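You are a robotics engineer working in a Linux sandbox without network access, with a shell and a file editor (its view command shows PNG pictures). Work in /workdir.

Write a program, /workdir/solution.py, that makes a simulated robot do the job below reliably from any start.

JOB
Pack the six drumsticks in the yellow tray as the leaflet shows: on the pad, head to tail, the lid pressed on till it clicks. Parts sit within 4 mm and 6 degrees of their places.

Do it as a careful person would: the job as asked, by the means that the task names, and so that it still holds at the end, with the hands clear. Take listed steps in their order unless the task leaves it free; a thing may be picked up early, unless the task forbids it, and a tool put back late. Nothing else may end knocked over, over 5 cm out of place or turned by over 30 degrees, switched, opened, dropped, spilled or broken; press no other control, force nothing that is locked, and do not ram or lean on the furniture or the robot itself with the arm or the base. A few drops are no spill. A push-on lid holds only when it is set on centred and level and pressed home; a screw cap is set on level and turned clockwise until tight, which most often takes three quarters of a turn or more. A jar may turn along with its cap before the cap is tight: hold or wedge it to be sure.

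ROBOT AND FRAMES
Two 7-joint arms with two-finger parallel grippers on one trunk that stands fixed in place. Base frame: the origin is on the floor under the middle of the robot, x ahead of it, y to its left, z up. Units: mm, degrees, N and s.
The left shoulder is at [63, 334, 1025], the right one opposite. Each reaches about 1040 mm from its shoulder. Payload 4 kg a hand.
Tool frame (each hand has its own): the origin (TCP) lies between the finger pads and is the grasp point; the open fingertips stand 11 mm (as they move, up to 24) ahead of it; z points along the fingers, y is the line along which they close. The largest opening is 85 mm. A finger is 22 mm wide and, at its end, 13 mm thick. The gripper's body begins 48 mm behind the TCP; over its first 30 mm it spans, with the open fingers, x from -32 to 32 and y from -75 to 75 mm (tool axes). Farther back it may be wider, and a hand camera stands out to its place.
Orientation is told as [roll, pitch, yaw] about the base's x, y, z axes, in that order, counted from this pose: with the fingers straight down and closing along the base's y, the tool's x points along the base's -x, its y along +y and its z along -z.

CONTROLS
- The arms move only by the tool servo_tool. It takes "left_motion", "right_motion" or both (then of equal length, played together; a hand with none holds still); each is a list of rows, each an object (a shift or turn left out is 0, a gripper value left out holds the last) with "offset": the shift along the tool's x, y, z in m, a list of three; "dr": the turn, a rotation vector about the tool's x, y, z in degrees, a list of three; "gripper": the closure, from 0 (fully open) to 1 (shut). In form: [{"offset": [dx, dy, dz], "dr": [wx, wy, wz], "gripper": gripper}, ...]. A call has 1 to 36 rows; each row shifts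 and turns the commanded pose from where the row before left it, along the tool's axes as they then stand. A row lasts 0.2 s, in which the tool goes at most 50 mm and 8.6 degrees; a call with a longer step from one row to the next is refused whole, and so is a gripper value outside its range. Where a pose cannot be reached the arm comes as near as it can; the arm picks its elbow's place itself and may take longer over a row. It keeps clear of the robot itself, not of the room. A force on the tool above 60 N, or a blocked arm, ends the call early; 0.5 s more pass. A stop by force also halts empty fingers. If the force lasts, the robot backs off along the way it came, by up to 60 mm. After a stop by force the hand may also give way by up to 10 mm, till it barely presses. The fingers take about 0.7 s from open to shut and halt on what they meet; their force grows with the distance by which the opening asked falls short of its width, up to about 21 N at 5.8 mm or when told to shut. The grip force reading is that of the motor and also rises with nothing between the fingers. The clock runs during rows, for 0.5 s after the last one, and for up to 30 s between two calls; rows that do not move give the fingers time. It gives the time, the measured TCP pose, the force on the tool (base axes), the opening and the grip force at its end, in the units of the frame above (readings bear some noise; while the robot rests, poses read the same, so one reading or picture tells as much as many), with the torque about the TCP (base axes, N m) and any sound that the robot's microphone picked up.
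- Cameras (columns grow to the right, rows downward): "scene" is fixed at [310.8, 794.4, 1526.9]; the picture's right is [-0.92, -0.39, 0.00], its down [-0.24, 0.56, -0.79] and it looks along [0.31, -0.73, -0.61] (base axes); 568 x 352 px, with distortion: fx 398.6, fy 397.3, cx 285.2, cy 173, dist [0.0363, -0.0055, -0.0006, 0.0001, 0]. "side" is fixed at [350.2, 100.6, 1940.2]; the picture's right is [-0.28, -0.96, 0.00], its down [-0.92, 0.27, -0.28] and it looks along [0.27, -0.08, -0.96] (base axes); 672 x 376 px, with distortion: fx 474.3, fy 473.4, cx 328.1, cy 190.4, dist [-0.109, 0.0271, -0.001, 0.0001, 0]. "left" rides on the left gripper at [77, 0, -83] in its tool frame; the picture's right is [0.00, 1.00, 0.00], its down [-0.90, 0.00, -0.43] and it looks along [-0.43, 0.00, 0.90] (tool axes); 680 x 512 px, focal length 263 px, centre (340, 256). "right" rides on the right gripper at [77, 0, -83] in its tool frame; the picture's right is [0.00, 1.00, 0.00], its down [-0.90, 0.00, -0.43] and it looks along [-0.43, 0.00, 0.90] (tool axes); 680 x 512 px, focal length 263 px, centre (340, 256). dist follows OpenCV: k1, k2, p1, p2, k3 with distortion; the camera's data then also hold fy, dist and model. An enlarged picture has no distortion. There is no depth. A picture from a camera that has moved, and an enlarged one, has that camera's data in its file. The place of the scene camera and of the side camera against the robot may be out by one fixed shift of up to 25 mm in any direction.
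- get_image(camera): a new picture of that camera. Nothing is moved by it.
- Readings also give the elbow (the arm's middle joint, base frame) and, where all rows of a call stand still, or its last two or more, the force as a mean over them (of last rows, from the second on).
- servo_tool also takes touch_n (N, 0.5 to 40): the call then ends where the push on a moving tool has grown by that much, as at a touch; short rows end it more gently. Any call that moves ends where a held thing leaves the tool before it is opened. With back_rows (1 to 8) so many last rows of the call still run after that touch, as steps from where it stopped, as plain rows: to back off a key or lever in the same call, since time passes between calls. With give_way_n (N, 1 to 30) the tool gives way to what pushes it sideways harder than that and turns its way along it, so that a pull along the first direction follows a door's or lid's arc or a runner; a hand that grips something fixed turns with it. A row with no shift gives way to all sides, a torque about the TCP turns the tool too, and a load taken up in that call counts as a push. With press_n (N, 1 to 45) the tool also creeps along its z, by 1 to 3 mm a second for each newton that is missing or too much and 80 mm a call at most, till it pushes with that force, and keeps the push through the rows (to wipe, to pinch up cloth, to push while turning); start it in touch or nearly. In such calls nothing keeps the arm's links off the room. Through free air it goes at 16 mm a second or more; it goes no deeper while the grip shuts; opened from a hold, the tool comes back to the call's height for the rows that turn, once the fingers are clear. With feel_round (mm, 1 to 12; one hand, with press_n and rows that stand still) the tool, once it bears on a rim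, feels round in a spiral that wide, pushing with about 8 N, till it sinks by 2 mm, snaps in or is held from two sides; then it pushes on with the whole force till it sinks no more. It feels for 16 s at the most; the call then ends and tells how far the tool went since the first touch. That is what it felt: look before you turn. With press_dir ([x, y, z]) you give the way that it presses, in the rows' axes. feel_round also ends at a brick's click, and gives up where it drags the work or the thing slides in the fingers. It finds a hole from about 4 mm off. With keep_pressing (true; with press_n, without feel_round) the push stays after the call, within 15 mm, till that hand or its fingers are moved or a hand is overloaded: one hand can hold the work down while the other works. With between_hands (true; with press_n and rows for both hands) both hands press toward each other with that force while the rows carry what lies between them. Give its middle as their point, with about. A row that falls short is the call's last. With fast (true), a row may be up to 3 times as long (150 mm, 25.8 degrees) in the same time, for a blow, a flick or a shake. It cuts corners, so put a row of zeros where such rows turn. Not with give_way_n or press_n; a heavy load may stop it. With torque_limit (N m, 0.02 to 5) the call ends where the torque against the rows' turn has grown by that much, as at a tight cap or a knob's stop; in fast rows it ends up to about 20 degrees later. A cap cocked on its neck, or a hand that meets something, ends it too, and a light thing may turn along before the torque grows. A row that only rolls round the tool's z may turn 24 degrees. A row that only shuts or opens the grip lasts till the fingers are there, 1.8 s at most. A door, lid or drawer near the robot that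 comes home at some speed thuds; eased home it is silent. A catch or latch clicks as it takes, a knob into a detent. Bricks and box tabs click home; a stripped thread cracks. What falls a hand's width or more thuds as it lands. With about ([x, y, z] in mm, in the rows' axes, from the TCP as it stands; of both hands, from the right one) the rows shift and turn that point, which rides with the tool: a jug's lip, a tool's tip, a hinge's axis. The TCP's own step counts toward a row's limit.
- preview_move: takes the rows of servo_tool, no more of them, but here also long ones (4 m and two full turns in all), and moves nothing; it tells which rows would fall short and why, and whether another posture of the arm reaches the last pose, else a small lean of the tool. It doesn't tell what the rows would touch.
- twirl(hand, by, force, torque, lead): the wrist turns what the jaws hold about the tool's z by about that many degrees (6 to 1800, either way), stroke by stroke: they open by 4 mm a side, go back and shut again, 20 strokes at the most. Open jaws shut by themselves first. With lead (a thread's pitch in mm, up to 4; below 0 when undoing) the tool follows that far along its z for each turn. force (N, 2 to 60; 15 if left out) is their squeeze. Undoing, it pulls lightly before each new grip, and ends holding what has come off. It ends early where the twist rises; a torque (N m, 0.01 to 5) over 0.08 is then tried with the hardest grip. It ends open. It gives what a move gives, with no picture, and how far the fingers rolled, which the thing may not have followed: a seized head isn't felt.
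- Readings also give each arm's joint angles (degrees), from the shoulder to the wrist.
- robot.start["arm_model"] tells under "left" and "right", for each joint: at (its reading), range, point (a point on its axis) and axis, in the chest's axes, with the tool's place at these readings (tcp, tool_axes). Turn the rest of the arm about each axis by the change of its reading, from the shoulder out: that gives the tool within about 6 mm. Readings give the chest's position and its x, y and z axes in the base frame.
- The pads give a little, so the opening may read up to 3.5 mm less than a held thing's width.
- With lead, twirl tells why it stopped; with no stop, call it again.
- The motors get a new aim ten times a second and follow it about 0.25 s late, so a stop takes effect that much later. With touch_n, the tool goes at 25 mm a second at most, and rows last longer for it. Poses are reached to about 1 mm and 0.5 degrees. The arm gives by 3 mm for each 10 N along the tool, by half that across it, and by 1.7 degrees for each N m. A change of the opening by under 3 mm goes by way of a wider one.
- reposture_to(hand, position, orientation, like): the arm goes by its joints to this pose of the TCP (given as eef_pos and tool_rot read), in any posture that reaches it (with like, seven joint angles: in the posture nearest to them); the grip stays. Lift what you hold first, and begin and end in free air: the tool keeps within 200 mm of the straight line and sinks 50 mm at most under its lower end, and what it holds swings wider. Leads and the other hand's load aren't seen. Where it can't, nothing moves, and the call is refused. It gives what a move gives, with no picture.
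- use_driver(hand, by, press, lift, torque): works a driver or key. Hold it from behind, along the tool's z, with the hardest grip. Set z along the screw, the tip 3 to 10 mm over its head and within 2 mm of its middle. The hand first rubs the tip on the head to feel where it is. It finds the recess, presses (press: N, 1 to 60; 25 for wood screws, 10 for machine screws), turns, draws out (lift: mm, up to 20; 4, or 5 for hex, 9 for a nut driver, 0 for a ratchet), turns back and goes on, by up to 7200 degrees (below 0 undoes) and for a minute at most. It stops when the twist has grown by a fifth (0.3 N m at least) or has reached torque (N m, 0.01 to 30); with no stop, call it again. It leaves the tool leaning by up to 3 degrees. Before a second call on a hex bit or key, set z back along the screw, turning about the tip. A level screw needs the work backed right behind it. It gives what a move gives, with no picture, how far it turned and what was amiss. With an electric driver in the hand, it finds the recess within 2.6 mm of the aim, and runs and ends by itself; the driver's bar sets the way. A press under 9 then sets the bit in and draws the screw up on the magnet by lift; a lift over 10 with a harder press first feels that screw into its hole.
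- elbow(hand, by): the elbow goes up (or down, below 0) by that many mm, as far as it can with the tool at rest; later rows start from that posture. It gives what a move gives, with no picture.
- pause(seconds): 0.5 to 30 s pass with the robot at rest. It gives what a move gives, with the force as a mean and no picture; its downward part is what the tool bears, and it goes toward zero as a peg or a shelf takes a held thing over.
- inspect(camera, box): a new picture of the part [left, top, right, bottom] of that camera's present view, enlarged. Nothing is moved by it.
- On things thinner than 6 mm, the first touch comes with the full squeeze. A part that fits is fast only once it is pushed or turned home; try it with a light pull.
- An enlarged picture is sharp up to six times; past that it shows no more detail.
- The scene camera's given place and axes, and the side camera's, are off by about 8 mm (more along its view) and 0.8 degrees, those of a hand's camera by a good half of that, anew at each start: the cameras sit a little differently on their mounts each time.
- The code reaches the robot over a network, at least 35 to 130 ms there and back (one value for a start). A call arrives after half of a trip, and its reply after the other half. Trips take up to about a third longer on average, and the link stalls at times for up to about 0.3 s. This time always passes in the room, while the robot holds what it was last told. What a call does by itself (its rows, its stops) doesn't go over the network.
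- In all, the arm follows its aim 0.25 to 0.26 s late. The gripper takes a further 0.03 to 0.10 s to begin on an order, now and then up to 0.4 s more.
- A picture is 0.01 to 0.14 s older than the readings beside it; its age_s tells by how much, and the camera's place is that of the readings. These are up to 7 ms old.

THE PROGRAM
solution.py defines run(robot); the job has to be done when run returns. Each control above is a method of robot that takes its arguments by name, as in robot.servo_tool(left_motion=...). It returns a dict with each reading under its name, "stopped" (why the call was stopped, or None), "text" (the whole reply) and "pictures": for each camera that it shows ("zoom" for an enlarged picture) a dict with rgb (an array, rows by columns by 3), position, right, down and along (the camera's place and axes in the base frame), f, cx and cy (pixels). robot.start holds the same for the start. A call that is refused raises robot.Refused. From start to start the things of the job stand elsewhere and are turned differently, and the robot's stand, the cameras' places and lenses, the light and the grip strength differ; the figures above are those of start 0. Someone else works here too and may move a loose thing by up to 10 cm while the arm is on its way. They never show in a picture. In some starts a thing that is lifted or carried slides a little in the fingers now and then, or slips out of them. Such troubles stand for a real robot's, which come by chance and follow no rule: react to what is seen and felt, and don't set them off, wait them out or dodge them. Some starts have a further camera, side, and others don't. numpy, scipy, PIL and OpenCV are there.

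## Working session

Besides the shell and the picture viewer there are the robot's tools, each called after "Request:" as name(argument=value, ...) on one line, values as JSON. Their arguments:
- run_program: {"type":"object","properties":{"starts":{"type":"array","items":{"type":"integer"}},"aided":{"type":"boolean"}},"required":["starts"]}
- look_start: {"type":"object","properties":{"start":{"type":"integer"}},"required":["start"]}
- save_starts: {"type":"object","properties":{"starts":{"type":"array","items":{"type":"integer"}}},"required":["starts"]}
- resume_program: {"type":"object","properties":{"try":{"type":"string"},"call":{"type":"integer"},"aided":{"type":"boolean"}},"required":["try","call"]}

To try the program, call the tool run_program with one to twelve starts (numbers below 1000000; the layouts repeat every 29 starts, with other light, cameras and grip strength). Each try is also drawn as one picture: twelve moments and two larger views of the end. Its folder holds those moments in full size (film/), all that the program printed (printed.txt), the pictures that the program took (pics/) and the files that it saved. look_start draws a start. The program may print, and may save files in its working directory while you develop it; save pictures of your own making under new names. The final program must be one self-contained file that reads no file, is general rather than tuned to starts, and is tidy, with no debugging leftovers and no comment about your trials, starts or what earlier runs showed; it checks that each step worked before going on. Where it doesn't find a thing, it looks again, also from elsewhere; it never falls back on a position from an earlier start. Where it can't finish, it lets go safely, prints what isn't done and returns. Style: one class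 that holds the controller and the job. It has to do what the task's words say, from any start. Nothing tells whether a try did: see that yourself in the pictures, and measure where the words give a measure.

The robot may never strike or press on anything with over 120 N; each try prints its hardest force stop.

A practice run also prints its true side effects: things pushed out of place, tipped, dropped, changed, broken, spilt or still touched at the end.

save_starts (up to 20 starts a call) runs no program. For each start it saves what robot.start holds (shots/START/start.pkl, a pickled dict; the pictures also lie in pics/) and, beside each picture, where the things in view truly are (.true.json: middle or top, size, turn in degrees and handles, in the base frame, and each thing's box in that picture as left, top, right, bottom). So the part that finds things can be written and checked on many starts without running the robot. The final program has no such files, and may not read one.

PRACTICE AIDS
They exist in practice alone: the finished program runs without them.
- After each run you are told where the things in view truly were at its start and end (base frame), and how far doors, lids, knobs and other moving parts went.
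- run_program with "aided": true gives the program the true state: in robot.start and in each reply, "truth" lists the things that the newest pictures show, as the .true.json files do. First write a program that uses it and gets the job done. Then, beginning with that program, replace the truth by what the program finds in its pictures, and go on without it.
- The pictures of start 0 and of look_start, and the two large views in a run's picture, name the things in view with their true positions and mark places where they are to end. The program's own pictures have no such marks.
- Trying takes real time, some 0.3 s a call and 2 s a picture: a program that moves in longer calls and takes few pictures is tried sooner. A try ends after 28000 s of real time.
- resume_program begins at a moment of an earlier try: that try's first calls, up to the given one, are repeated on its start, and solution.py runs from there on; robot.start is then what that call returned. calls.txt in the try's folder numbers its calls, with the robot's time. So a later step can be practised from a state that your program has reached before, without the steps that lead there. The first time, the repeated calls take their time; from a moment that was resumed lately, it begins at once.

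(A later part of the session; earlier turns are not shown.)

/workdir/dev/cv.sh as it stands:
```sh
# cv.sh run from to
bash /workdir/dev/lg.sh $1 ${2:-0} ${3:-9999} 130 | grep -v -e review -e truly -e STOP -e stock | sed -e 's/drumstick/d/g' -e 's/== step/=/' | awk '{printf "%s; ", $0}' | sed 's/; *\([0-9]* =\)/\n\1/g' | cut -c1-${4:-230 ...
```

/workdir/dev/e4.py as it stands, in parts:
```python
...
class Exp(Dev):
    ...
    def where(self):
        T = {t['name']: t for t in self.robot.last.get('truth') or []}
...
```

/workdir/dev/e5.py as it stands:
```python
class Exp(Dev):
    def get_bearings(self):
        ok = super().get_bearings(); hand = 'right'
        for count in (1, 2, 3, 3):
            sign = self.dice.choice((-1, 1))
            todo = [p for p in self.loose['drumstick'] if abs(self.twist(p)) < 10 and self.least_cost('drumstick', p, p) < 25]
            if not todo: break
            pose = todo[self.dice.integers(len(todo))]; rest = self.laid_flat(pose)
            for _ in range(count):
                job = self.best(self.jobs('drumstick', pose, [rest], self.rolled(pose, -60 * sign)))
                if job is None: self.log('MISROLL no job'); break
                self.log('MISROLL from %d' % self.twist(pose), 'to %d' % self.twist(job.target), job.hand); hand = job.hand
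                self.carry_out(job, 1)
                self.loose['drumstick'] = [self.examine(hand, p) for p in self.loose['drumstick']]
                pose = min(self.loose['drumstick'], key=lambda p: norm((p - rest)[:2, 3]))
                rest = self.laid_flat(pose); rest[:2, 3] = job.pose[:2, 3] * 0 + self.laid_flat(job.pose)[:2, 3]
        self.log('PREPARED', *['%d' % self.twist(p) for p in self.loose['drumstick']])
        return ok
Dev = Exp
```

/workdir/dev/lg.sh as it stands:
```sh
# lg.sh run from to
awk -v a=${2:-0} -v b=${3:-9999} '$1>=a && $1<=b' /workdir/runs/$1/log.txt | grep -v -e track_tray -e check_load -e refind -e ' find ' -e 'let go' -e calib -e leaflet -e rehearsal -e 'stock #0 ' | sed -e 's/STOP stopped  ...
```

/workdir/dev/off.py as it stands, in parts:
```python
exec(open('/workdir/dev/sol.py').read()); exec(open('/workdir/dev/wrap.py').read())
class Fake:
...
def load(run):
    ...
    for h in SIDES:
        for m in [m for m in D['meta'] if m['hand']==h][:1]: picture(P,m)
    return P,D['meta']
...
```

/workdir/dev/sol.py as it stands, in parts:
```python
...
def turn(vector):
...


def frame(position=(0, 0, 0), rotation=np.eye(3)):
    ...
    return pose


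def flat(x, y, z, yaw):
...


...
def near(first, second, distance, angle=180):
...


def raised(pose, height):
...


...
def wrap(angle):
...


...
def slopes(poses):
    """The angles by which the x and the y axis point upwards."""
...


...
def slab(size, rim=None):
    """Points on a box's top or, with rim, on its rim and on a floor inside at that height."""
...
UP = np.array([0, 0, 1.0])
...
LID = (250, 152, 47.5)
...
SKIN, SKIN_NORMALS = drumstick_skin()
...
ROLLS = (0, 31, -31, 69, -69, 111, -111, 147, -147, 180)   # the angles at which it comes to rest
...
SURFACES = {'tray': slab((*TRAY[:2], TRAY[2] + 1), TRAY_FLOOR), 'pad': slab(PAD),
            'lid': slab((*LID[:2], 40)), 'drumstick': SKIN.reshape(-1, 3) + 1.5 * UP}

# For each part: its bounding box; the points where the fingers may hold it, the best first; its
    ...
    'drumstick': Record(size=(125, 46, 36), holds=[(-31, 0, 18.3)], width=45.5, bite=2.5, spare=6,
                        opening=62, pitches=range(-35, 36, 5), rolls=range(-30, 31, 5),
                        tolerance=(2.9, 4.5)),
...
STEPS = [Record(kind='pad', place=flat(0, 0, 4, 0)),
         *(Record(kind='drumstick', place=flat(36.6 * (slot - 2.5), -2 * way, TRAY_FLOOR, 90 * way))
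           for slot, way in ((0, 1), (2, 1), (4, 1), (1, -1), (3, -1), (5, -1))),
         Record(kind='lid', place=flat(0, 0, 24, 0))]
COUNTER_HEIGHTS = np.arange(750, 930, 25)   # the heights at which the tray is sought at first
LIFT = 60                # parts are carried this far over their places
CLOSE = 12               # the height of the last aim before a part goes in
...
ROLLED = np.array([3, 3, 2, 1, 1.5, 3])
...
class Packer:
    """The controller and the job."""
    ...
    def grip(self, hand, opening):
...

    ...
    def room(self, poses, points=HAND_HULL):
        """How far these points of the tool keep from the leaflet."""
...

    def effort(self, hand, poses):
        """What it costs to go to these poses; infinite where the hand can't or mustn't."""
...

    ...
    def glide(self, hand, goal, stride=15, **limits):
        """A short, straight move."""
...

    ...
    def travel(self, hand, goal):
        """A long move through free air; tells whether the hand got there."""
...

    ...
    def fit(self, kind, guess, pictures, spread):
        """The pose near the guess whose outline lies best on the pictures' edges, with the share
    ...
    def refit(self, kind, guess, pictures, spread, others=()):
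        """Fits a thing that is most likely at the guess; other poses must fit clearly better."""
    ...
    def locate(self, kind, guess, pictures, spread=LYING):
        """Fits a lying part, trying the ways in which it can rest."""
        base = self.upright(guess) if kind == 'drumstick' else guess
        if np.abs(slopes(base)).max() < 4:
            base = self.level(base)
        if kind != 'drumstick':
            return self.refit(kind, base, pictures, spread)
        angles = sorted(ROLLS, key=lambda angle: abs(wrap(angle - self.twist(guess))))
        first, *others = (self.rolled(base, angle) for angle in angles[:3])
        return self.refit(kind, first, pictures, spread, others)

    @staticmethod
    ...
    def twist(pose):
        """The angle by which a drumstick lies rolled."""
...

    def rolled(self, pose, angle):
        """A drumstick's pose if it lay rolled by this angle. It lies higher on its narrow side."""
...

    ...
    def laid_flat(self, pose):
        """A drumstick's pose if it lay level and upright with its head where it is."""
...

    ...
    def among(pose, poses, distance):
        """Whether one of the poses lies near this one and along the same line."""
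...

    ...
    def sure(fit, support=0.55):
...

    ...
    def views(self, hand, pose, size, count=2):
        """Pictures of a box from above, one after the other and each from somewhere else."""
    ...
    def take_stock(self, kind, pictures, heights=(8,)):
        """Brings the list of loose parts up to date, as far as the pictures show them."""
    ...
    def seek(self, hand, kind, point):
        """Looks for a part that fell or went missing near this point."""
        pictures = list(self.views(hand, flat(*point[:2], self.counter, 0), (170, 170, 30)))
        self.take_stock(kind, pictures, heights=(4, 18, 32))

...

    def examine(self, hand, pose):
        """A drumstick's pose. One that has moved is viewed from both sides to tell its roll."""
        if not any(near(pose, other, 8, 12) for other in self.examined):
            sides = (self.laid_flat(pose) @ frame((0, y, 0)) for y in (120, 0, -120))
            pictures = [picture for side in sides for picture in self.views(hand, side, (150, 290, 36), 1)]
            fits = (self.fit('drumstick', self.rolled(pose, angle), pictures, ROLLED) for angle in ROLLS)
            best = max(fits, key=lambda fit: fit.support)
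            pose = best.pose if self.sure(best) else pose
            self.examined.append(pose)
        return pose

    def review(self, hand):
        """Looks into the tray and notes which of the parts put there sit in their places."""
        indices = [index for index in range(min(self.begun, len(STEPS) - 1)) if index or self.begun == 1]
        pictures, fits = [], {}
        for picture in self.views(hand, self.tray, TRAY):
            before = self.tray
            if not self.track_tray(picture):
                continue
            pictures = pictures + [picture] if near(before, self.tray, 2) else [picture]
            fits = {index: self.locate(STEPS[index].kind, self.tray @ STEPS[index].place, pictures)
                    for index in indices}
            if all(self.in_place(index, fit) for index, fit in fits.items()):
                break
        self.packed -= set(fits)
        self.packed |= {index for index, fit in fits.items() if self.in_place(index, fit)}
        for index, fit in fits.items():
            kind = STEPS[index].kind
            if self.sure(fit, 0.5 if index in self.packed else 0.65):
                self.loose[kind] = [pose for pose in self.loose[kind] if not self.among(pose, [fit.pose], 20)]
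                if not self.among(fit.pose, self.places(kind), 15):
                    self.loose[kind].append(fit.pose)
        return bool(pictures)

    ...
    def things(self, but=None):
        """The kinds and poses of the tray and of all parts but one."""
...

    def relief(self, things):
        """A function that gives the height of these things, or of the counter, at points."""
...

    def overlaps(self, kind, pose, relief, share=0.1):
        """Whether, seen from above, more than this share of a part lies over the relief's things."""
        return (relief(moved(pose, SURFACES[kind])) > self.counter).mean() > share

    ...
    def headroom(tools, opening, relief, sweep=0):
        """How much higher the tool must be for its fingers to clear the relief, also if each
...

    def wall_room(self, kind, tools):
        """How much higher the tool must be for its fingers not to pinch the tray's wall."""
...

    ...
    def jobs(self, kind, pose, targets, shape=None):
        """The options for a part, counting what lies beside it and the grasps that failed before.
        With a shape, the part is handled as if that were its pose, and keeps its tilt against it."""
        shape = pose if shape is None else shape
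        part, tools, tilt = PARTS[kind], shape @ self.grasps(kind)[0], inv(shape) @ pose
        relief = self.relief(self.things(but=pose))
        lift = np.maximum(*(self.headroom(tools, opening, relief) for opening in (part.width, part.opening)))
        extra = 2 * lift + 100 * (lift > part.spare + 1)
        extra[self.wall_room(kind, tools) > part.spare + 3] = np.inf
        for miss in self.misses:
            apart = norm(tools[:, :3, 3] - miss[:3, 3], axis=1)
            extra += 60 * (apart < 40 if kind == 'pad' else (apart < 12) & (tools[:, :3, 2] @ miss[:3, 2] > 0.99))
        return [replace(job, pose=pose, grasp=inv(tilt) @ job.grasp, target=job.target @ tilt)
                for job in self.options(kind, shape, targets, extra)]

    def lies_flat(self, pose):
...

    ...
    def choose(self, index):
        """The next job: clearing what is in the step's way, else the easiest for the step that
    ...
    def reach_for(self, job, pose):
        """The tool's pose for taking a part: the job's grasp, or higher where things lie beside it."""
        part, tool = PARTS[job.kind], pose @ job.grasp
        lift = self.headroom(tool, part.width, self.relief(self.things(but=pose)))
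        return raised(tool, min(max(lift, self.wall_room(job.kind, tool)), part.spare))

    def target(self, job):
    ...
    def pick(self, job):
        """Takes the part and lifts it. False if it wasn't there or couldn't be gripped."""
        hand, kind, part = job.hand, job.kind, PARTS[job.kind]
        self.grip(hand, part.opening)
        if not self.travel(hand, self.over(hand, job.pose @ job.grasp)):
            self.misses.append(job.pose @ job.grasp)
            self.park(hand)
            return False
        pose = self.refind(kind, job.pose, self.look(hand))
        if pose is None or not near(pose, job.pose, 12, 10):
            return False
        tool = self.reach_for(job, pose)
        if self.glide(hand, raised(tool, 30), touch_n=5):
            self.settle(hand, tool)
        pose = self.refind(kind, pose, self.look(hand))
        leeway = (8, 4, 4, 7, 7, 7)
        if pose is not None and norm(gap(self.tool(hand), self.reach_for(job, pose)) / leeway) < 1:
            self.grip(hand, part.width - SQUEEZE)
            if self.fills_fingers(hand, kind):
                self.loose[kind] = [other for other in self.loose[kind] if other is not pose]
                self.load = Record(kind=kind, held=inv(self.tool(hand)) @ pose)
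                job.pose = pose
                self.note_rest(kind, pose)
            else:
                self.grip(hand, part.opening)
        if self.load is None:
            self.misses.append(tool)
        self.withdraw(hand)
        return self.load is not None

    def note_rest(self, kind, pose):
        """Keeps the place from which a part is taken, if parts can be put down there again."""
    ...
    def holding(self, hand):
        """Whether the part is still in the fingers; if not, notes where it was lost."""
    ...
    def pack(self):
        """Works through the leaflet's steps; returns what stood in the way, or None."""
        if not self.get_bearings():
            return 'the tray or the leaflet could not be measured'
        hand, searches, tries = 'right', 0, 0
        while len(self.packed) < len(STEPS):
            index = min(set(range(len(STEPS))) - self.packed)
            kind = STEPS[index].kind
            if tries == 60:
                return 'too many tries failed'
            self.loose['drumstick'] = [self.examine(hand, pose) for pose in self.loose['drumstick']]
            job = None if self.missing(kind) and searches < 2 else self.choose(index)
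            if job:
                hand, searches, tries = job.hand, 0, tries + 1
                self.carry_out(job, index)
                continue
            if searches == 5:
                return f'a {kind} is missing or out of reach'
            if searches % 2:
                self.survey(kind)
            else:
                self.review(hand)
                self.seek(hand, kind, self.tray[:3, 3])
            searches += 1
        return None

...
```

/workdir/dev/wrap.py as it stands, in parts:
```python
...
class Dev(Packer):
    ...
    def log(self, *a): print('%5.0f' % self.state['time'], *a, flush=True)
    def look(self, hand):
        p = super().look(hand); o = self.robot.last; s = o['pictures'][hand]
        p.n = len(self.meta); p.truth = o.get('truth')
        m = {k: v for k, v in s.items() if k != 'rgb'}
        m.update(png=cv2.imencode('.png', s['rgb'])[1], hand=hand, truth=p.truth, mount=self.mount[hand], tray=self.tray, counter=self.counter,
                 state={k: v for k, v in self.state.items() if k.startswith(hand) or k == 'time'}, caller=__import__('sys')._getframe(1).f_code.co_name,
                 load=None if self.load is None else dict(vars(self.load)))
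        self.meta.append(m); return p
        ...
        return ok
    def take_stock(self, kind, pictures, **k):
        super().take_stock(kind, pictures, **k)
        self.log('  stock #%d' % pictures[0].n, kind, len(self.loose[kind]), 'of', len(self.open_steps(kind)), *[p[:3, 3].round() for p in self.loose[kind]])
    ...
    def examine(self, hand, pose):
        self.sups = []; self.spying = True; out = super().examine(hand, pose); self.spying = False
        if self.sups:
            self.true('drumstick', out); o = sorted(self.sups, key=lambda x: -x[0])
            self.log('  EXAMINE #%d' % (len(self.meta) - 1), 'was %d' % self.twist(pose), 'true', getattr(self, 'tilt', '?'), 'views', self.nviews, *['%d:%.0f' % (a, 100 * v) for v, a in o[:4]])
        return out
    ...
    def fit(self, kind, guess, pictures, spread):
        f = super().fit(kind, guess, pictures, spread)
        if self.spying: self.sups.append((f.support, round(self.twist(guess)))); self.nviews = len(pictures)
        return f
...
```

```bash
cd /workdir && sed -i "s/-e stock |/-e stock -e EXAMINE |/" dev/cv.sh; for s in 19 26; do t=$(grep PREPARED runs/021_start$s/log.txt | awk '{print $1}'); echo "--- $s"; bash dev/cv.sh 021_start$s $t 9999 200; done
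```

```text
--- 19
 389 PREPARED -31 0 0 111 69 -179
393 = 0 pad left at [559 325 858] slopes [ 0 -1] flip 180 lean [-0 -0] cost 5 ;  405 pick True w 55.9 43.2
431 = 1 d right at [ 605 -517 840] slopes [-0 0] flip 180 lean [-0 -0] cost 82 ;  444 pick True w 45.2 43.1
460 = 2 d right at [ 710 -384 845] slopes [-0 0] flip 180 lean [0 0] cost 64 ;  478 pick True w 45.7 42.8
497 = 3 d right at [ 551 -227 847] slopes [ -2 -31] flip 0 lean [15 -0] cost 157 ASIDE [ 545 -226 844];  511 pick True w 43.6 42.5
530 = 3 d right at [ 545 -225 844] slopes [1 0] flip 0 lean [-5 -5] cost 60 ;  545 pick True w 45.1 42.5
564 = 4 d right at [ 710 -280 867] slopes [ -8 111] flip -174 lean [-81 -5] cost 256 ASIDE [ 557 -231 850];  580 pick False w 61.8 0.1
586 = 4 d right at [ 710 -280 867] slopes [ -9 111] flip 11 lean [-74 -18] cost 259 ASIDE [ 557 -231 850];  609 pick True w 38.2 42.2
635 = 4 d right at [ 561 -232 844] slopes [ 0 -0] flip 0 lean [ 0 -0] cost 39 ;  649 pick True w 29.7 0.2;  651 PLACE failed;  651 SEEK d [ 560 -233 904]
655 = 4 d right at [ 563 -230 844] slopes [0 0] flip 0 lean [0 0] cost 39 ;  672 pick True w 45.5 42.7
686 = 5 d right at [ 531 -122 852] slopes [-4 69] flip 1 lean [-39 -0] cost 255 ASIDE [ 531 -106 840];  702 pick True w 42.2 43.6
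736 = 5 d left at [ 531 -104 840] slopes [0 0] flip 0 lean [-0 -0] cost 45 ;  753 pick True w 45.4 43.2
786 = 6 d right at [ 708 -211 876] slopes [-10 180] flip -1 lean [-150 5] cost 240 ASIDE [534 -99 860];  802 pick True w 40.7 40.2
830 = 6 d right at [536 -95 863] slopes [ -8 111] flip -175 lean [-81 -5] cost 233 ASIDE [534 -97 845];  843 pick False w 61.7 0
856 = 6 d right at [536 -95 863] slopes [ -8 111] flip 180 lean [-81 9] cost 243 ASIDE [532 -96 845];  871 pick False w 61.7 0.1;  871 SEEK d [536 -95 863]
893 = 6 d right at [536 -95 864] slopes [ -8 111] flip 8 lean [-70 -10] cost 253 ASIDE [534 -97 846];  914 pick True w 38.6 42.3
955 = 6 d left at [536 -93 840] slopes [0 0] flip 0 lean [15 -0] cost 67 ;  971 pick True w 35.9 40.5
1029 = 3 d right at [681 27 847] slopes [-1 0] flip 180 lean [ -0 -15] cost 59 ;  1044 pick True w 43.3 43.5
1065 = 7 lid left at [695 326 845] slopes [-0 2] flip 180 lean [-0 0] cost 5 ;  1077 pick True w 45.9 42.8;  1090 HEARD snap; 
--- 26
 358 PREPARED 0 0 -68 69 0 60
368 = 0 pad left at [608 474 859] slopes [ 0 -2] flip 0 lean [-0 -0] cost 5 ;  382 pick True w 56.1 42.9
405 = 1 d left at [ 629 -233 844] slopes [-0 -0] flip 0 lean [ 5 30] cost 130 ;  421 pick True w 45.2 43.2
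441 = 2 d left at [626 -35 843] slopes [0 0] flip 0 lean [-0 0] cost 89 ;  461 pick True w 46.1 43.5
481 = 3 d left at [ 625 -152 844] slopes [0 0] flip 0 lean [ -0 -10] cost 99 ;  503 pick True w 46.2 43.8
534 = 4 d right at [ 763 -222 853] slopes [-5 60] flip -180 lean [-30 -5] cost 278 ASIDE [626 -58 843];  547 pick True w 43.2 43.4
564 = 4 d left at [627 -57 844] slopes [0 0] flip 0 lean [-0 -0] cost 65 ;  582 pick True w 45.3 44.3
606 = 5 d right at [ 757 -103 856] slopes [-4 69] flip -179 lean [-39 -0] cost 254 ASIDE [626 -56 844];  620 pick True w 42.8 43.8
635 = 5 d left at [627 -53 844] slopes [ 0 -0] flip 0 lean [-0 0] cost 44 ;  650 pick True w 45.3 43.1
676 = 6 d right at [758 -42 857] slopes [ -3 -69] flip 1 lean [39 20] cost 239 ASIDE [627 -32 845];  696 pick False w 61.1 0
709 = 6 d left at [782 71 883] slopes [-11 -31] flip 0 lean [10 -5] cost 57 ASIDE [627 -35 844];  714 pick False w 62 0.1
744 = 6 d right at [758 -42 856] slopes [ -6 -69] flip 0 lean [34 10] cost 247 ASIDE [627 -32 845];  767 pick False w 61.2 0.1
792 = 6 NO JOB;  796 SEEK d [669 169 840]
812 = 6 d right at [752 -35 856] slopes [ -6 -69] flip 1 lean [29 20] cost 257 ASIDE [627 -32 845];  828 pick False w 61.2 0
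844 = 6 d left at [716 742 851] slopes [-5 -0] flip 180 lean [ -5 -25] cost 40 ;  849 pick False w 62 0.1;  849 SEEK d [716 742 851];  865 SEEK d [669 169 840];  870 SURVEY
897 = 6 d right at [752 -35 857] slopes [ -5 -66] flip -180 lean [21 10] cost 273 ASIDE [627 -37 844];  924 pick False w 61.2 0;  924 SEEK d [752 -35 857]
942 = 6 d right at [753 -36 853] slopes [ -5 -61] flip 4 lean [60 18] cost 290 ASIDE [626 -22 854];  954 pick False w 61.2 0.2
959 = 6 d right at [753 -35 856] slopes [ -5 -69] flip 6 lean [69 19] cost 290 ASIDE [626 -21 857];  975 pick True w 38.5 43.1
995 = 6 d right at [627 -21 856] slopes [ -5 -69] flip -2 lean [ 39 -11] cost 224 ASIDE [627 -61 844];  1012 pick True w 42.8 43.7
1040 = 6 d left at [627 -62 844] slopes [-0 0] flip 0 lean [0 0] cost 6 ;  1056 pick True w 45.4 44.1
1078 = 7 lid left at [745 474 845] slopes [-0 2] flip 0 lean [ 4 -0] cost 11 ;  1099 pick True w 46 43.6;  1112 HEARD snap; 
```

```bash
cd /workdir && for s in 11 19 24 25; do grep -B6 'pick False' runs/021_start$s/log.txt | grep -A6 MISROLL | head -7 | cut -c1-190; done
```

```text
  206 MISROLL from 0 to -59 right
  212     #39 refind drumstick sup 0.91 view 0.95 moved [-1.  -0.3 -0.4  0.  -0.1 -0.1] true-err [-0.7 -0.5  0.3  0.  -0.1  0.1] tilt 0
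  216   STOP stopped in row 7 (right hand): the force on the tool changed by as much as  [0.1 0.4 4.8] [0.2, 0.2, 1.3]
  216     #40 refind drumstick sup 0.78 view 1.00 moved [-0.3  0.1 -0.3  0.  -0.  -0.2] true-err [-1.  -0.4  0.1  0.  -0.  -0.1] tilt 0
  218   pick False w 62.0 0.0
--
  222   review #41 []
  215 MISROLL from 0 to 60 right
  222     #39 refind drumstick sup 0.82 view 0.74 moved [ 0.5  0.2 -0.6 -0.   0.1 -0.5] true-err [-1.3 -0.5  0.2 -0.   0.1 -0.4] tilt 0
  227   STOP stopped in row 8 (right hand): the force on the tool changed by as much as  [0.3 1.  6.9] [0.4, 0.0, 1.3]
  227     #40 refind drumstick sup 0.70 view 0.91 moved [ 0.3 -0.7 -0.2  0.1 -0.   0.2] true-err [-1.  -1.2 -0.   0.1 -0.  -0.3] tilt 0
  229   pick False w 61.3 0.0
--
  234   review #41 []
  295 MISROLL from 0 to 60 right
  300     #60 refind drumstick sup 0.92 view 0.98 moved [ 0.7 -0.2 -1.3  0.  -0.2  0.1] true-err [ 0.2 -0.8  0.5  0.  -0.2  0.2] tilt 0
  304   STOP stopped in row 8 (right hand): the force on the tool changed by as much as  [ 1.2 -0.7  5.1] [0.0, -0.3, 0.7]
  304     #61 refind drumstick sup 0.90 view 1.00 moved [ 0.  -0.2 -0.5  0.  -0.1 -0.2] true-err [ 0.2 -1.   0.   0.  -0.1  0.1] tilt 0
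  306   pick False w 62.0 0.1
  306 MISROLL from 0 to 60 right
  309     #62 refind drumstick sup 0.94 view 1.00 moved [-0.3  0.1 -0.3  0.  -0.1  0. ] true-err [-0.1 -0.9 -0.3  0.  -0.1  0.1] tilt 0
  177 MISROLL from 69 to 129 right
  187     #32 refind drumstick sup 0.81 view 1.00 moved [  8.3 -18.8   1.6 -35.3  -0.9   7. ] true-err [ 6.9  7.8 -6.6 33.4 -1.4  4.7] tilt 69
  187   pick False w 61.3 0.1
--
  305   EXAMINE #59 was 31 true 31 views 3 31:89 -147:82 69:78 -111:77
  313   EXAMINE #62 was 43 true 69 views 3 69:85 -111:79 111:77 -69:72
  313 MISROLL from 0 to 60 right
```

```bash
cd /workdir && awk '($1>=635 && $1<=651) || ($1>=955 && $1<=1030)' runs/021_start19/log.txt | grep -v track_tray | sed 's/  */ /g' | cut -c1-200
```

```text
 635 EXAMINE #119 was 0 true 0 views 3 0:90 -180:82 -31:80 147:78
 635 == step 4 drumstick right at [ 561. -232. 844.] slopes [ 0. -0.] flip 0 lean [ 0. -0.] cost 39 
 642 #120 refind drumstick sup 0.92 view 1.00 moved [ 0.3 -0.7 -0.2 0. 0.1 0.1] true-err [-0.8 -0. -0.4 0. 0.1 0.1] tilt 0
 646 #121 refind drumstick sup 0.89 view 1.00 moved [ 0.1 -0.1 -0.2 0. 0.1 0. ] true-err [-0.8 -0.1 -0.6 0. 0.1 0.2] tilt 0
 649 pick True w 29.7 0.2
 651 PLACE failed
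 651 SEEK drumstick [ 560. -233. 904.]
 955 == step 6 drumstick left at [536. -93. 840.] slopes [0. 0.] flip 0 lean [15. -0.] cost 67 
 963 #175 refind drumstick sup 0.92 view 1.00 moved [ 0.2 -0.3 0.5 0. 0.1 0.3] true-err [ 0.9 -0.1 0.4 0. 0.1 0.7] tilt 0
 966 #176 refind drumstick sup 0.85 view 1.00 moved [-0.2 -0. 0.2 0. 0.3 0. ] true-err [ 0.7 -0.1 0.6 0. 0.3 0.8] tilt 0
 971 pick True w 35.9 40.5
 981 #177 check_load drumstick sup 0.82 view 0.86 moved [-0.6 2.1 -0.3 -0.3 0.3 -1.3] true-err [-1.7 -1.2 1.5 -0.4 0.3 0.5] tilt 13
 988 #178 check_load drumstick sup 0.82 view 0.87 moved [ 0.6 0.7 -0.4 -0.2 0.4 -0.6] true-err [-0.7 -0.6 0.8 0. 0.2 -0.2] tilt 12
 990 #179 check_load drumstick sup 0.84 view 0.87 moved [ 0.3 0.1 -0.3 -0.1 -0.1 -0.2] true-err [-0.7 0.1 1. -0. 0.2 -0.9] tilt 12
 994 #180 check_load drumstick sup 0.78 view 0.87 moved [ 0.2 0. -0.5 -0. -0.2 -0.2] true-err [ 0.2 -0. 0.2 -0.2 0. -1. ] tilt 12
 994 let go [91.2 1.9 10.4] J [41.8, 54.3, 39.8, 57.8, -28.4, 62.4, -106.9]
 1003 review #182 [0, 1, 2, 4, 5] (0.81 0.1 -0.6 0.5 0.1 0.6) (0.80 -1.1 0.1 0.0 0.0 0.3) (0.78 0.9 3.1 -0.1 -0.0 3.0) (0.78 0.3 -0.5 -0.1 -0.0 -0.8) (0.83 -0.5 -2.0 0.0 0.0 -0.1) (0.79 0.2 -3.6 0.2 0
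 1003 truly (0.0 0.0 -0.5 1.0) (-0.0 0.0 0.0 1.0) (-0.4 -0.0 0.0 0.0) (1.5 2.7 0.0 3.0) (0.2 -0.2 0.0 -0.0) (-0.6 -2.0 0.0 -0.0) (-0.4 -4.0 0.0 1.0)
 1018 EXAMINE #185 was 0 true 0 views 3 0:80 -180:78 31:78 -31:75
 1024 EXAMINE #188 was 0 true 0 views 3 0:86 180:84 31:81 -147:79
 1029 == step 3 drumstick right at [681. 27. 847.] slopes [-1. 0.] flip 180 lean [ -0. -15.] cost 59 
```

```bash
cd /workdir && cat > dev/t28.py <<'E'
import glob,re,collections,sys
C=collections.defaultdict(list)
for f in sorted(glob.glob('/workdir/runs/0*_start*/log.txt')):
    r=int(f.split('/')[-2][:3])
    if r<int(sys.argv[1]): continue
    L=open(f).read().split('\n'); F=[float(m.group(1)) for l in L for m in [re.search(r'pick True w \S+ (\S+)',l)] if m]
    if not F: continue
    F=sorted(F)[len(F)//2]; cur=None
    for i,l in enumerate(L):
        m=re.search(r'== step \d+ (\w+) \w+ at \[(.*?)\] slopes \[(.*?)\] flip \S+ lean \[(.*?)\]',l)
        if m: cur=(m.group(1),[float(x) for x in m.group(3).split()],[float(x) for x in m.group(4).split()])
        elif 'MISROLL' in l: cur=None
        m=re.search(r'pick True w (\S+)',l)
        if m and cur and max(map(abs,cur[1]))<5:
            w=float(m.group(1)); nxt=[]
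            for k in L[i+1:]:
                if '== step' in k: break
                nxt.append(k)
            lost=any('left the tool' in k for k in nxt) and not any('INJECTED' in k for k in nxt) or w<{'drumstick':32,'pad':43,'lid':33}[cur[0]]
            C[cur[0],round(F/5)*5].append((w,lost))
            if cur[0]=='drumstick' and (w<42 or lost): print(f.split('/')[-2],l.split()[0],w,round(F),cur[2],'LOST' if lost else '')
for k in sorted(C): print(k,len(C[k]),'lost',sum(l for w,l in C[k]))
E
python dev/t28.py 12
```

```text
014_start1 276 0.2 29 [0.0, 20.0] LOST
014_start16 246 41.8 36 [5.0, 10.0] 
014_start16 280 41.3 36 [5.0, 10.0] 
014_start16 311 41.1 36 [5.0, 10.0] 
014_start16 502 40.5 36 [5.0, 20.0] 
014_start3 524 41.0 31 [0.0, -0.0] 
014_start9 448 41.8 33 [0.0, -0.0] 
016_start10 287 30.1 28 [0.0, -0.0] LOST
016_start13 175 45.3 28 [0.0, -0.0] LOST
016_start6 172 31.7 35 [0.0, -0.0] LOST
016_start6 379 29.2 35 [0.0, 5.0] LOST
020_start14 700 30.3 40 [5.0, 0.0] LOST
020_start14 770 41.6 40 [5.0, 0.0] 
020_start14 838 30.4 40 [0.0, 10.0] LOST
020_start14 932 30.1 40 [5.0, 0.0] LOST
020_start14 1025 41.3 40 [0.0, 0.0] 
020_start17 526 41.8 44 [0.0, 0.0] 
020_start17 788 41.5 44 [0.0, 0.0] 
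020_start17 821 40.7 44 [5.0, -0.0] 
020_start18 562 40.6 41 [0.0, 0.0] 
020_start20 237 30.1 20 [-5.0, -0.0] LOST
020_start20 375 30.1 20 [-5.0, -0.0] LOST
020_start20 397 30.0 20 [-5.0, -0.0] LOST
020_start21 908 40.6 23 [-0.0, 0.0] 
020_start21 961 40.9 23 [0.0, -0.0] 
020_start21 1052 41.5 23 [0.0, 0.0] 
020_start21 1194 41.7 23 [-5.0, -20.0] 
021_start19 649 29.7 42 [0.0, -0.0] LOST
021_start19 971 35.9 42 [15.0, -0.0] 
021_start25 728 41.3 39 [0.0, 0.0] 
021_start27 305 45.4 24 [-0.0, 0.0] LOST
021_start27 577 45.8 24 [0.0, 10.0] LOST
021_start27 735 40.9 24 [5.0, -15.0] 
('drumstick', 20) 29 lost 3
('drumstick', 25) 53 lost 2
('drumstick', 30) 50 lost 3
('drumstick', 35) 31 lost 2
('drumstick', 40) 67 lost 4
('drumstick', 45) 20 lost 0
('lid', 20) 3 lost 0
('lid', 25) 4 lost 0
('lid', 30) 7 lost 0
('lid', 35) 5 lost 0
('lid', 40) 5 lost 1
('lid', 45) 2 lost 0
('pad', 20) 15 lost 0
('pad', 25) 26 lost 1
('pad', 30) 9 lost 1
('pad', 35) 3 lost 0
('pad', 40) 23 lost 3
('pad', 45) 23 lost 1
```

```bash
cd /workdir && python - <<'E'
s=open('dev/sol.py').read()
def rep(a,b,n=1):
    global s
    assert s.count(a)==n,(s.count(a),a)
    s=s.replace(a,b)
rep("""            'lid': slab((*LID[:2], 40)), 'drumstick': SKIN.reshape(-1, 3) + 1.5 * UP}
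""","""            'lid': slab((*LID[:2], 40)), 'drumstick': SKIN.reshape(-1, 3) + 1.5 * UP,
            'ground': slab((110, 140, 4))}
""")
rep('''    def overlaps(self, kind, pose, relief, share=0.1):
''','''    def surroundings(self, kind, pose):
        """The relief of what lies round a part and of the ground under a drumstick."""
        ground = [('ground', self.laid_flat(pose))] if kind == 'drumstick' and self.lies_flat(pose) else []
        return self.relief(self.things(but=pose) + ground)

    def overlaps(self, kind, pose, relief, share=0.1):
''')
rep('''        relief = self.relief(self.things(but=pose))
        lift = np.maximum(*(self.headroom(tools, opening, relief) for opening in (part.width, part.opening)))
''','''        relief = self.surroundings(kind, pose)
        lift = np.maximum(*(self.headroom(tools, opening, relief) for opening in (part.width, part.opening)))
''')
rep('''        lift = self.headroom(tool, part.width, self.relief(self.things(but=pose)))
''','''        lift = self.headroom(tool, part.width, self.surroundings(job.kind, pose))
''')
a=s.index("    def examine(self"); b=s.index("    def review(self")
s=s[:a]+'''    def examine(self, hand, pose):
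        """Views a drumstick from above and from both sides to tell how it lies rolled."""
        sides = (self.laid_flat(pose) @ frame((0, y, 0)) for y in (120, 0, -120))
        pictures = [picture for side in sides for picture in self.views(hand, side, (150, 290, 36), 1)]
        fits = (self.fit('drumstick', self.rolled(pose, angle), pictures, ROLLED) for angle in ROLLS)
        best = max(fits, key=lambda fit: fit.support)
        self.loose['drumstick'] = [other for other in self.loose['drumstick'] if other is not pose]
        if self.sure(best) or best.in_view < 0.45:
            self.examined.append(best.pose if self.sure(best) else pose)
            self.loose['drumstick'].append(self.examined[-1])
        else:
            self.take_stock('drumstick', pictures, FALLEN_HEIGHTS)

    def examine_moved(self, hand):
        for _ in STEPS:
            doubtful = [pose for pose in self.loose['drumstick']
                        if not any(near(pose, other, 8, 12) for other in self.examined)]
            if doubtful:
                self.examine(hand, doubtful[0])

'''+s[b:]
rep("self.take_stock(kind, pictures, heights=(4, 18, 32))","self.take_stock(kind, pictures, FALLEN_HEIGHTS)")
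rep('''LIFT = 60 ''','''FALLEN_HEIGHTS = (4, 18, 32)                # those over the counter at which a lost part is sought
LIFT = 60 ''')
rep('''            self.loose['drumstick'] = [self.examine(hand, pose) for pose in self.loose['drumstick']]
''','''            self.examine_moved(hand)
''')
open('dev/sol.py','w').write(s)
s=open('dev/wrap.py').read()
rep("out = super().examine(hand, pose); self.spying = False","super().examine(hand, pose); self.spying = False; out = pose")
rep("        if self.spying: self.sups","        if self.spying and spread is ROLLED: self.sups")
rep("def take_stock(self, kind, pictures, **k):\n        super().take_stock(kind, pictures, **k)","def take_stock(self, kind, pictures, *a, **k):\n        super().take_stock(kind, pictures, *a, **k)")
rep("png=cv2.imencode('.png', s['rgb'])[1]","png=cv2.imencode('.jpg', s['rgb'], [cv2.IMWRITE_JPEG_QUALITY, 97, cv2.IMWRITE_JPEG_SAMPLING_FACTOR, cv2.IMWRITE_JPEG_SAMPLING_FACTOR_444])[1]")
open('dev/wrap.py','w').write(s)
s=open('dev/e5.py').read()
rep("self.loose['drumstick'] = [self.examine(hand, p) for p in self.loose['drumstick']]","self.examine_moved(hand)")
open('dev/e5.py','w').write(s)
E
python -c "
import cv2,numpy as np
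print(len(cv2.imencode('.jpg', np.zeros((8,8,3),np.uint8), [cv2.IMWRITE_JPEG_QUALITY, 97, cv2.IMWRITE_JPEG_SAMPLING_FACTOR, cv2.IMWRITE_JPEG_SAMPLING_FACTOR_444])[1]))"
cd dev; cat > t29.py <<'E'
exec(open('off.py').read())
P=Packer(Fake()); P.counter=840.; P.rehearse=lambda j:True; P.park=lambda h:None
P.tray=flat(630,30,840,0); P.leaflet=frame((780,0,840),turn((0,-59.6,0))); P.packed={0}
P.rests['drumstick']=[flat(600,-400,844,0)]
for name,base in (('steel',flat(600,-250,844,0)),('wall',None),('short',None)):
  for r in (0,31,-31,69,-69,111,147,180):
    w=np.hypot(22.7*np.cos(np.radians(r)),17.7*np.sin(np.radians(r)))
    b=base if base is not None else flat(630,30-72-w,840,0) if name=='wall' else flat(630-121-w,30,840,90)
    pose=P.rolled(b,r); P.loose['drumstick']=[pose]; j=P.choose(1)
    if j is None: print(name,r,'NONE'); continue
    t=j.pose@j.grasp; print(name,r,'cost %.0f'%j.cost,'aside' if j.place is None else 'in','pick',slopes(t).round(),'lift %.1f'%(P.reach_for(j,pose)-t)[2,3],'wall %.1f'%P.wall_room('drumstick',t),'give',slopes(j.target@j.grasp).round(),'twist %.0f'%P.twist(j.target))
E
python t29.py
```

```text
630
steel 0 cost 4 in pick [-0.  0.] lift 0.0 wall 0.0 give [0. 0.] twist 0
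steel 31 cost 105 aside pick [ -1. -16.] lift 0.0 wall 0.0 give [ 0. 15.] twist 0
steel -31 cost 102 aside pick [  1. -16.] lift 0.0 wall 0.0 give [ 0. 15.] twist -0
steel 69 cost 219 aside pick [ -2. -30.] lift 0.4 wall 0.0 give [ 0. 30.] twist 9
steel -69 cost 215 aside pick [  2. -30.] lift 0.4 wall 0.0 give [ 0. 30.] twist -9
steel 111 cost 219 aside pick [ -2. -30.] lift 0.4 wall 0.0 give [ 0. 30.] twist 51
steel 147 cost 219 aside pick [ -2. -30.] lift 0.4 wall 0.0 give [ 0. 30.] twist 87
steel 180 cost 219 aside pick [ -2. -30.] lift 0.4 wall 0.0 give [ 0. 30.] twist 120
wall 0 cost 147 aside pick [ -0. -20.] lift 6.0 wall 6.9 give [ -0. -20.] twist 0
wall 31 cost 120 aside pick [ -1. -21.] lift 6.0 wall 6.6 give [ 0. 10.] twist 0
wall -31 cost 241 aside pick [ -0. -20.] lift 6.0 wall 6.9 give [ -0. -20.] twist -31
wall 69 cost 219 aside pick [ -2. -30.] lift 1.9 wall 1.9 give [ 0. 30.] twist 9
wall -69 cost 357 aside pick [ -0. -20.] lift 6.0 wall 8.3 give [ -0. -20.] twist -69
wall 111 cost 219 aside pick [ -2. -30.] lift 1.9 wall 1.9 give [ 0. 30.] twist 51
wall 147 cost 219 aside pick [ -2. -30.] lift 0.4 wall 0.0 give [ 0. 30.] twist 87
wall 180 cost 219 aside pick [ -2. -30.] lift 0.4 wall 0.0 give [ 0. 30.] twist 120
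short 0 cost 149 aside pick [  0. -20.] lift 6.0 wall 6.9 give [  0. -20.] twist 0
short 31 cost 243 aside pick [  0. -20.] lift 6.0 wall 8.3 give [  0. -20.] twist 31
short -31 cost 123 aside pick [  5. -21.] lift 6.0 wall 7.4 give [ 5. 10.] twist -0
short 69 cost 397 aside pick [-5. 25.] lift 6.0 wall 8.9 give [-5. 25.] twist 69
short -69 cost 228 aside pick [-6. 30.] lift 2.2 wall 2.2 give [ -5. -30.] twist -9
short 111 cost 397 aside pick [-5. 25.] lift 6.0 wall 8.9 give [-5. 25.] twist 111
short 147 cost 359 aside pick [  0. -20.] lift 6.0 wall 8.3 give [  0. -20.] twist 147
short 180 cost 359 aside pick [  0. -20.] lift 6.0 wall 6.9 give [  0. -20.] twist 180
```

```bash
cd /workdir && python - <<'E'
s=open('dev/sol.py').read()
def rep(a,b,n=1):
    global s
    assert s.count(a)==n,(s.count(a),a)
    s=s.replace(a,b)
rep("rolls=range(-30, 31, 5)","rolls=range(-40, 41, 5)")
rep('''        relief = self.surroundings(kind, pose)
        lift = np.maximum(*(self.headroom(tools, opening, relief) for opening in (part.width, part.opening)))
        extra = 2 * lift + 100 * (lift > part.spare + 1)
        extra[self.wall_room(kind, tools) > part.spare + 3] = np.inf
''','''        relief, wall = self.surroundings(kind, pose), self.wall_room(kind, tools)
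        lift = np.max([wall, *(self.headroom(tools, gape, relief) for gape in (part.width, part.opening))], axis=0)
        extra = np.where(wall > part.spare + 3, np.inf, 2 * lift + 100 * (lift > part.spare + 1))
''')
open('dev/sol.py','w').write(s)
E
cd dev; python t29.py | grep -v -e ' -31 ' -e ' 147 '; timeout 500 python t18.py 8 26
```

```text
steel 0 cost 4 in pick [-0.  0.] lift 0.0 wall 0.0 give [0. 0.] twist 0
steel 31 cost 105 aside pick [ -1. -16.] lift 0.0 wall 0.0 give [ 0. 15.] twist 0
steel 69 cost 219 aside pick [ -2. -30.] lift 0.4 wall 0.0 give [ 0. 30.] twist 9
steel -69 cost 215 aside pick [  2. -30.] lift 0.4 wall 0.0 give [ 0. 30.] twist -9
steel 111 cost 219 aside pick [ -2. -30.] lift 0.4 wall 0.0 give [ 0. 30.] twist 51
steel 180 cost 219 aside pick [ -2. -30.] lift 0.4 wall 0.0 give [ 0. 30.] twist 120
wall 31 cost 122 aside pick [ -1. -21.] lift 6.0 wall 6.6 give [ 0. 10.] twist 0
wall 69 cost 220 aside pick [ -2. -30.] lift 1.9 wall 1.9 give [ 0. 30.] twist 9
wall -69 cost 395 aside pick [ -0. -25.] lift 6.0 wall 6.6 give [ -0. -25.] twist -69
wall 111 cost 220 aside pick [ -2. -30.] lift 1.9 wall 1.9 give [ 0. 30.] twist 51
wall 180 cost 219 aside pick [ -2. -30.] lift 0.4 wall 0.0 give [ 0. 30.] twist 120
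short 0 cost 149 aside pick [  0. -20.] lift 6.0 wall 6.9 give [  0. -20.] twist 0
short 31 cost 328 aside pick [-10.  30.] lift 5.9 wall 5.9 give [-10.  30.] twist 31
short 69 cost 444 aside pick [-10.  30.] lift 5.9 wall 5.9 give [-10.  30.] twist 69
short -69 cost 229 aside pick [-9. 30.] lift 2.3 wall 2.3 give [-10. -30.] twist -9
short 111 cost 444 aside pick [-10.  30.] lift 5.9 wall 5.9 give [-10.  30.] twist 111
short 180 cost 359 aside pick [  0. -20.] lift 6.0 wall 6.9 give [  0. -20.] twist 180
8 foot 830 6 l0,0 rf0,0 r0,0 r-5,-5 rf0,0 r15,0 lf-25,5 lf5,2 1s
26 foot 830 6 l0,0 l30,5 l0,0 r25,0 l-10,0 rf-15,0 rf-10,0 l0,4 2s
```

```bash
cd /workdir && awk '($1>=564 && $1<=581) || ($1>=830 && $1<=871)' runs/021_start19/log.txt | grep -e refind -e STOP -e step | sed 's/  */ /g' | cut -c1-170; awk '($1>=676 && $1<=700) || ($1>=744 && $1<=770)' runs/021_start26/log.txt | grep -e refind -e STOP -e step -e find | sed 's/  */ /g' | cut -c1-170
```

```text
 564 == step 4 drumstick right at [ 710. -280. 867.] slopes [ -8. 111.] flip -174 lean [-81. -5.] cost 256 ASIDE [ 557. -231. 850.]
 572 #108 refind drumstick sup 0.64 view 1.00 moved [-0.4 0.2 0.4 -0. -0.6 -0.3] true-err [ 1.2 18.7 23.6 110.3 4.7 -7.2] tilt 111
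 577 #109 refind drumstick sup 0.68 view 1.00 moved [ 1. 9.2 1.8 35.8 -1.4 -3.9] true-err [ 2.9 13.7 31.4 145.9 5.5 -13.1] tilt 111
 830 == step 6 drumstick right at [536. -95. 863.] slopes [ -8. 111.] flip -175 lean [-81. -5.] cost 233 ASIDE [534. -97. 845.]
 835 #153 refind drumstick sup 0.71 view 1.00 moved [ 0.3 0. -0.1 0. -0.6 -0.1] true-err [ 1.8 18.2 24.5 110.3 4.3 -7.1] tilt 111
 841 #154 refind drumstick sup 0.69 view 1.00 moved [ 1.3 8. 1.7 35.4 -1.5 -5. ] true-err [ 3.8 13.8 31.3 145.4 6.4 -14.1] tilt 111
 856 == step 6 drumstick right at [536. -95. 863.] slopes [ -8. 111.] flip 180 lean [-81. 9.] cost 243 ASIDE [532. -96. 845.]
 862 #159 refind drumstick sup 0.70 view 1.00 moved [ 0.2 0.6 0.6 0. -0.5 -0. ] true-err [ 1.9 17.5 24.8 110.3 4.3 -7. ] tilt 111
 868 #160 refind drumstick sup 0.70 view 1.00 moved [ 0.5 7.9 1.3 35.7 -1.5 -4.1] true-err [ 3.1 13.5 31.7 145.8 5.5 -13.5] tilt 111
 676 == step 6 drumstick right at [758. -42. 857.] slopes [ -3. -69.] flip 1 lean [39. 20.] cost 239 ASIDE [627. -32. 845.]
 681 #120 refind drumstick sup 0.81 view 0.92 moved [ 1.2 2.8 -3.8 -0.2 1.3 -0.3] true-err [ 0.3 -19.1 8.2 -68.9 2.7 2.4] tilt 69
 686 STOP stopped in row 1 (right hand): the force on the tool changed by as much as [-0.1 -1.6 4.9] [-0.2, 1.2, 1.9]
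 686 #121 refind drumstick sup 0.57 view 0.79 moved [ 0.3 -0.2 -0.3 -0. -0.1 0.4] true-err [ 0.5 -19.4 8.2 -68.7 2.7 2.7] tilt 69
 686 #121 find drumstick sup 0.68 view 1.00 moved [-0. 0.1 -0.1 0. -0.2 -0. ] true-err [71.8 -9.5 -1. 0.1 -0.2 43.6] tilt 0
 686 #121 find drumstick sup 0.71 view 1.00 moved [ -5.6 37.1 -12.5 27.3 -11.7 -10.3] true-err [-48.2 -31.8 -16.7 29.9 -2. 27.4] tilt 0
 686 #121 find drumstick sup 0.73 view 1.00 moved [-1.6 8.3 3.2 30.8 -0.8 -1.9] true-err [-51.2 0.4 1.1 31.3 -1.9 11.4] tilt 0
 686 #121 find drumstick sup 0.62 view 1.00 moved [ 0.1 0.1 0.4 -0. 0.5 0.1] true-err [ 70.1 -19.7 2.2 -1.4 5.1 30.7] tilt 0
 686 #121 find drumstick sup 0.65 view 0.95 moved [ 0.5 6.6 -1.2 31.5 2.2 -3.2] true-err [-326.1 -502.5 -11.3 16.1 -38.6 -141.2] tilt 0
 686 #121 find drumstick sup 0.62 view 0.64 moved [ 0. -0.1 0. -0.1 0.4 0.2] true-err [ 0.2 6. 7. -0.1 0.4 4.6] tilt 69
 686 #121 find drumstick sup 0.81 view 0.87 moved [-12.5 2.9 24.2 -30.2 10.1 5.2] true-err [-29. -93.2 35.8 -31.5 5.4 22.3] tilt 0
 686 #121 find drumstick sup 0.70 view 0.72 moved [ 0. 0.7 0.4 -0.1 -0.8 -0. ] true-err [73. 70.2 -1.5 2.1 -4.7 49.1] tilt 0
 686 #121 find drumstick sup 0.81 view 0.88 moved [ 0. -0. -0.2 0.1 0.7 0.1] true-err [-485. -167.7 1.7 -0.2 0.7 39.4] tilt 0
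 744 == step 6 drumstick right at [758. -42. 856.] slopes [ -6. -69.] flip 0 lean [34. 10.] cost 247 ASIDE [627. -32. 845.]
 749 #130 refind drumstick sup 0.76 view 0.91 moved [ 1.1 0.4 -0.7 -0. 0.3 1. ] true-err [ -0.4 -17.2 10.4 -68.6 3.9 2.3] tilt 69
 756 #131 refind drumstick sup 0.58 view 0.90 moved [ 2.3 -16.3 2.3 -41.7 0.6 6.3] true-err [ -1.6 -13.3 26.2 -110. 8. 7.8] tilt 69
 756 #131 find drumstick sup 0.66 view 1.00 moved [ 0. 0.3 0.1 0.1 -0.8 0.3] true-err [77. 1.5 1.4 0.4 -0.7 47.1] tilt 0
 756 #131 find drumstick sup 0.76 view 1.00 moved [-7.5 -3.8 -4.9 27. 3.8 -8.5] true-err [-30.8 -20.7 -6.4 27.4 0.5 2.2] tilt 0
 756 #131 find drumstick sup 0.65 view 1.00 moved [ 2.6 10. 7. 28.5 8.3 -5.4] true-err [77.9 2.5 4.6 25.1 16.4 27.9] tilt 0
 756 #131 find drumstick sup 0.75 view 1.00 moved [-0. -0.5 0.4 0.2 0.7 0.3] true-err [-517.4 -201.6 3.5 -0.1 0.8 38.9] tilt 0
 756 #131 find drumstick sup 0.73 view 0.94 moved [ 14.3 0.1 -11. -29.6 -24.8 16.5] true-err [-77.3 -64.2 -4.5 -3.9 -44.3 102.6] tilt 0
 756 #131 find drumstick sup 0.78 view 0.89 moved [21. -5.3 -3.2 18.4 1.1 3.9] true-err [-44.1 -48. -0.7 14.6 -14.5 -91.7] tilt 0
 756 #131 find drumstick sup 0.63 view 1.00 moved [ 1.9 5.6 -0.9 31.3 -0.9 -6.2] true-err [-31.5 11.2 -2.8 29.8 11.5 38.1] tilt 0
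 756 #131 find drumstick sup 0.66 view 1.00 moved [ 0.3 0.2 0.1 -0. 0.1 -0. ] true-err [ -1.3 -33.4 -1.7 3.8 -4.8 76.9] tilt 0
 756 #131 find drumstick sup 0.69 view 1.00 moved [-0.1 -0.3 -0.6 0.1 -1.2 0.8] true-err [105. 139.1 -11.3 0.7 -1. 58.4] tilt 0
 756 #131 find drumstick sup 0.77 view 1.00 moved [ -3.4 20.7 -25. 30.8 -2.8 0.8] true-err [-167.6 -140.3 -34.3 30.7 6.7 34.6] tilt 0
 756 #131 find drumstick sup 0.69 view 1.00 moved [ -5.8 12.4 -23.2 26.4 -7.7 -16. ] true-err [174. 229.1 -32.1 27.1 -3.9 0. ] tilt 0
```

```bash
cd /workdir && python - <<'E'
s=open('dev/sol.py').read()
def rep(a,b,n=1):
    global s
    assert s.count(a)==n,(s.count(a),a)
    s=s.replace(a,b)
rep('''        """Fits a lying part, trying the ways in which it can rest."""''','''        """Fits a lying part. A drumstick that lies about upright may have rolled a little."""''')
rep('''        angles = sorted(ROLLS, key=lambda angle: abs(wrap(angle - self.twist(guess))))
        first, *others = (self.rolled(base, angle) for angle in angles[:3])
        return self.refit(kind, first, pictures, spread, others)
''','''        first, *others = sorted(ROLLS, key=lambda angle: abs(wrap(angle - self.twist(guess))))
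        others = [self.rolled(base, angle) for angle in others if max(abs(angle), abs(first)) < 45]
        return self.refit(kind, self.rolled(base, first), pictures, spread, others)
''')
rep('''                job.pose = pose
                self.note_rest(kind, pose)
''','''                self.examined = [other for other in self.examined if not self.among(other, [pose], 20)]
                job.pose = pose
                self.note_rest(kind, pose)
''')
open('dev/sol.py','w').write(s)
s=open('dev/e5.py').read()
rep("for count in (1, 2, 3, 3):","for count in (3, 2, 3):")
rep("self.rolled(pose, -60 * sign)))","self.rolled(pose, -60 * sign) if abs(self.twist(pose)) > 40 else self.rolled(pose, -60 * sign) @ np.eye(4)))")
rep("Dev = Exp",'''    besides = 0
    def deliver(self, job):
        if job.kind == 'drumstick' and len(self.packed) in (2, 4) and self.besides < len(self.packed) and self.holding(job.hand):
            self.besides = len(self.packed); r = self.dice.choice((0, 0, 31, -31))
            ends = [self.tray @ flat(x, y, 0, yaw + f) for x, y, yaw in ((0, 96, 0), (0, -96, 0), (145, 0, 90), (-145, 0, 90)) for f in (0, 180)]
            ends = [e for e in ends if 545 < e[0, 3] and self.room(e, np.zeros((1, 3))) > 60 and np.isfinite(self.effort(job.hand, e @ inv(self.load.held)))]
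            if ends:
                e = ends[self.dice.integers(len(ends))]; self.log('BESIDE', e[:3, 3].round())
                tool = e @ inv(self.load.held); self.travel(job.hand, raised(tool, 60)); self.glide(job.hand, raised(tool, 17), touch_n=4)
                self.grip(job.hand, 62); self.glide(job.hand, raised(tool, 60)); self.grip(job.hand, 30); self.holding(job.hand)
                return False
        return super().deliver(job)
Dev = Exp''')
open('dev/e5.py','w').write(s)
E
cat dev/sol.py dev/wrap.py dev/e5.py > solution.py; python -c "import ast;ast.parse(open('/workdir/solution.py').read())"
```

```text
(no output)
```

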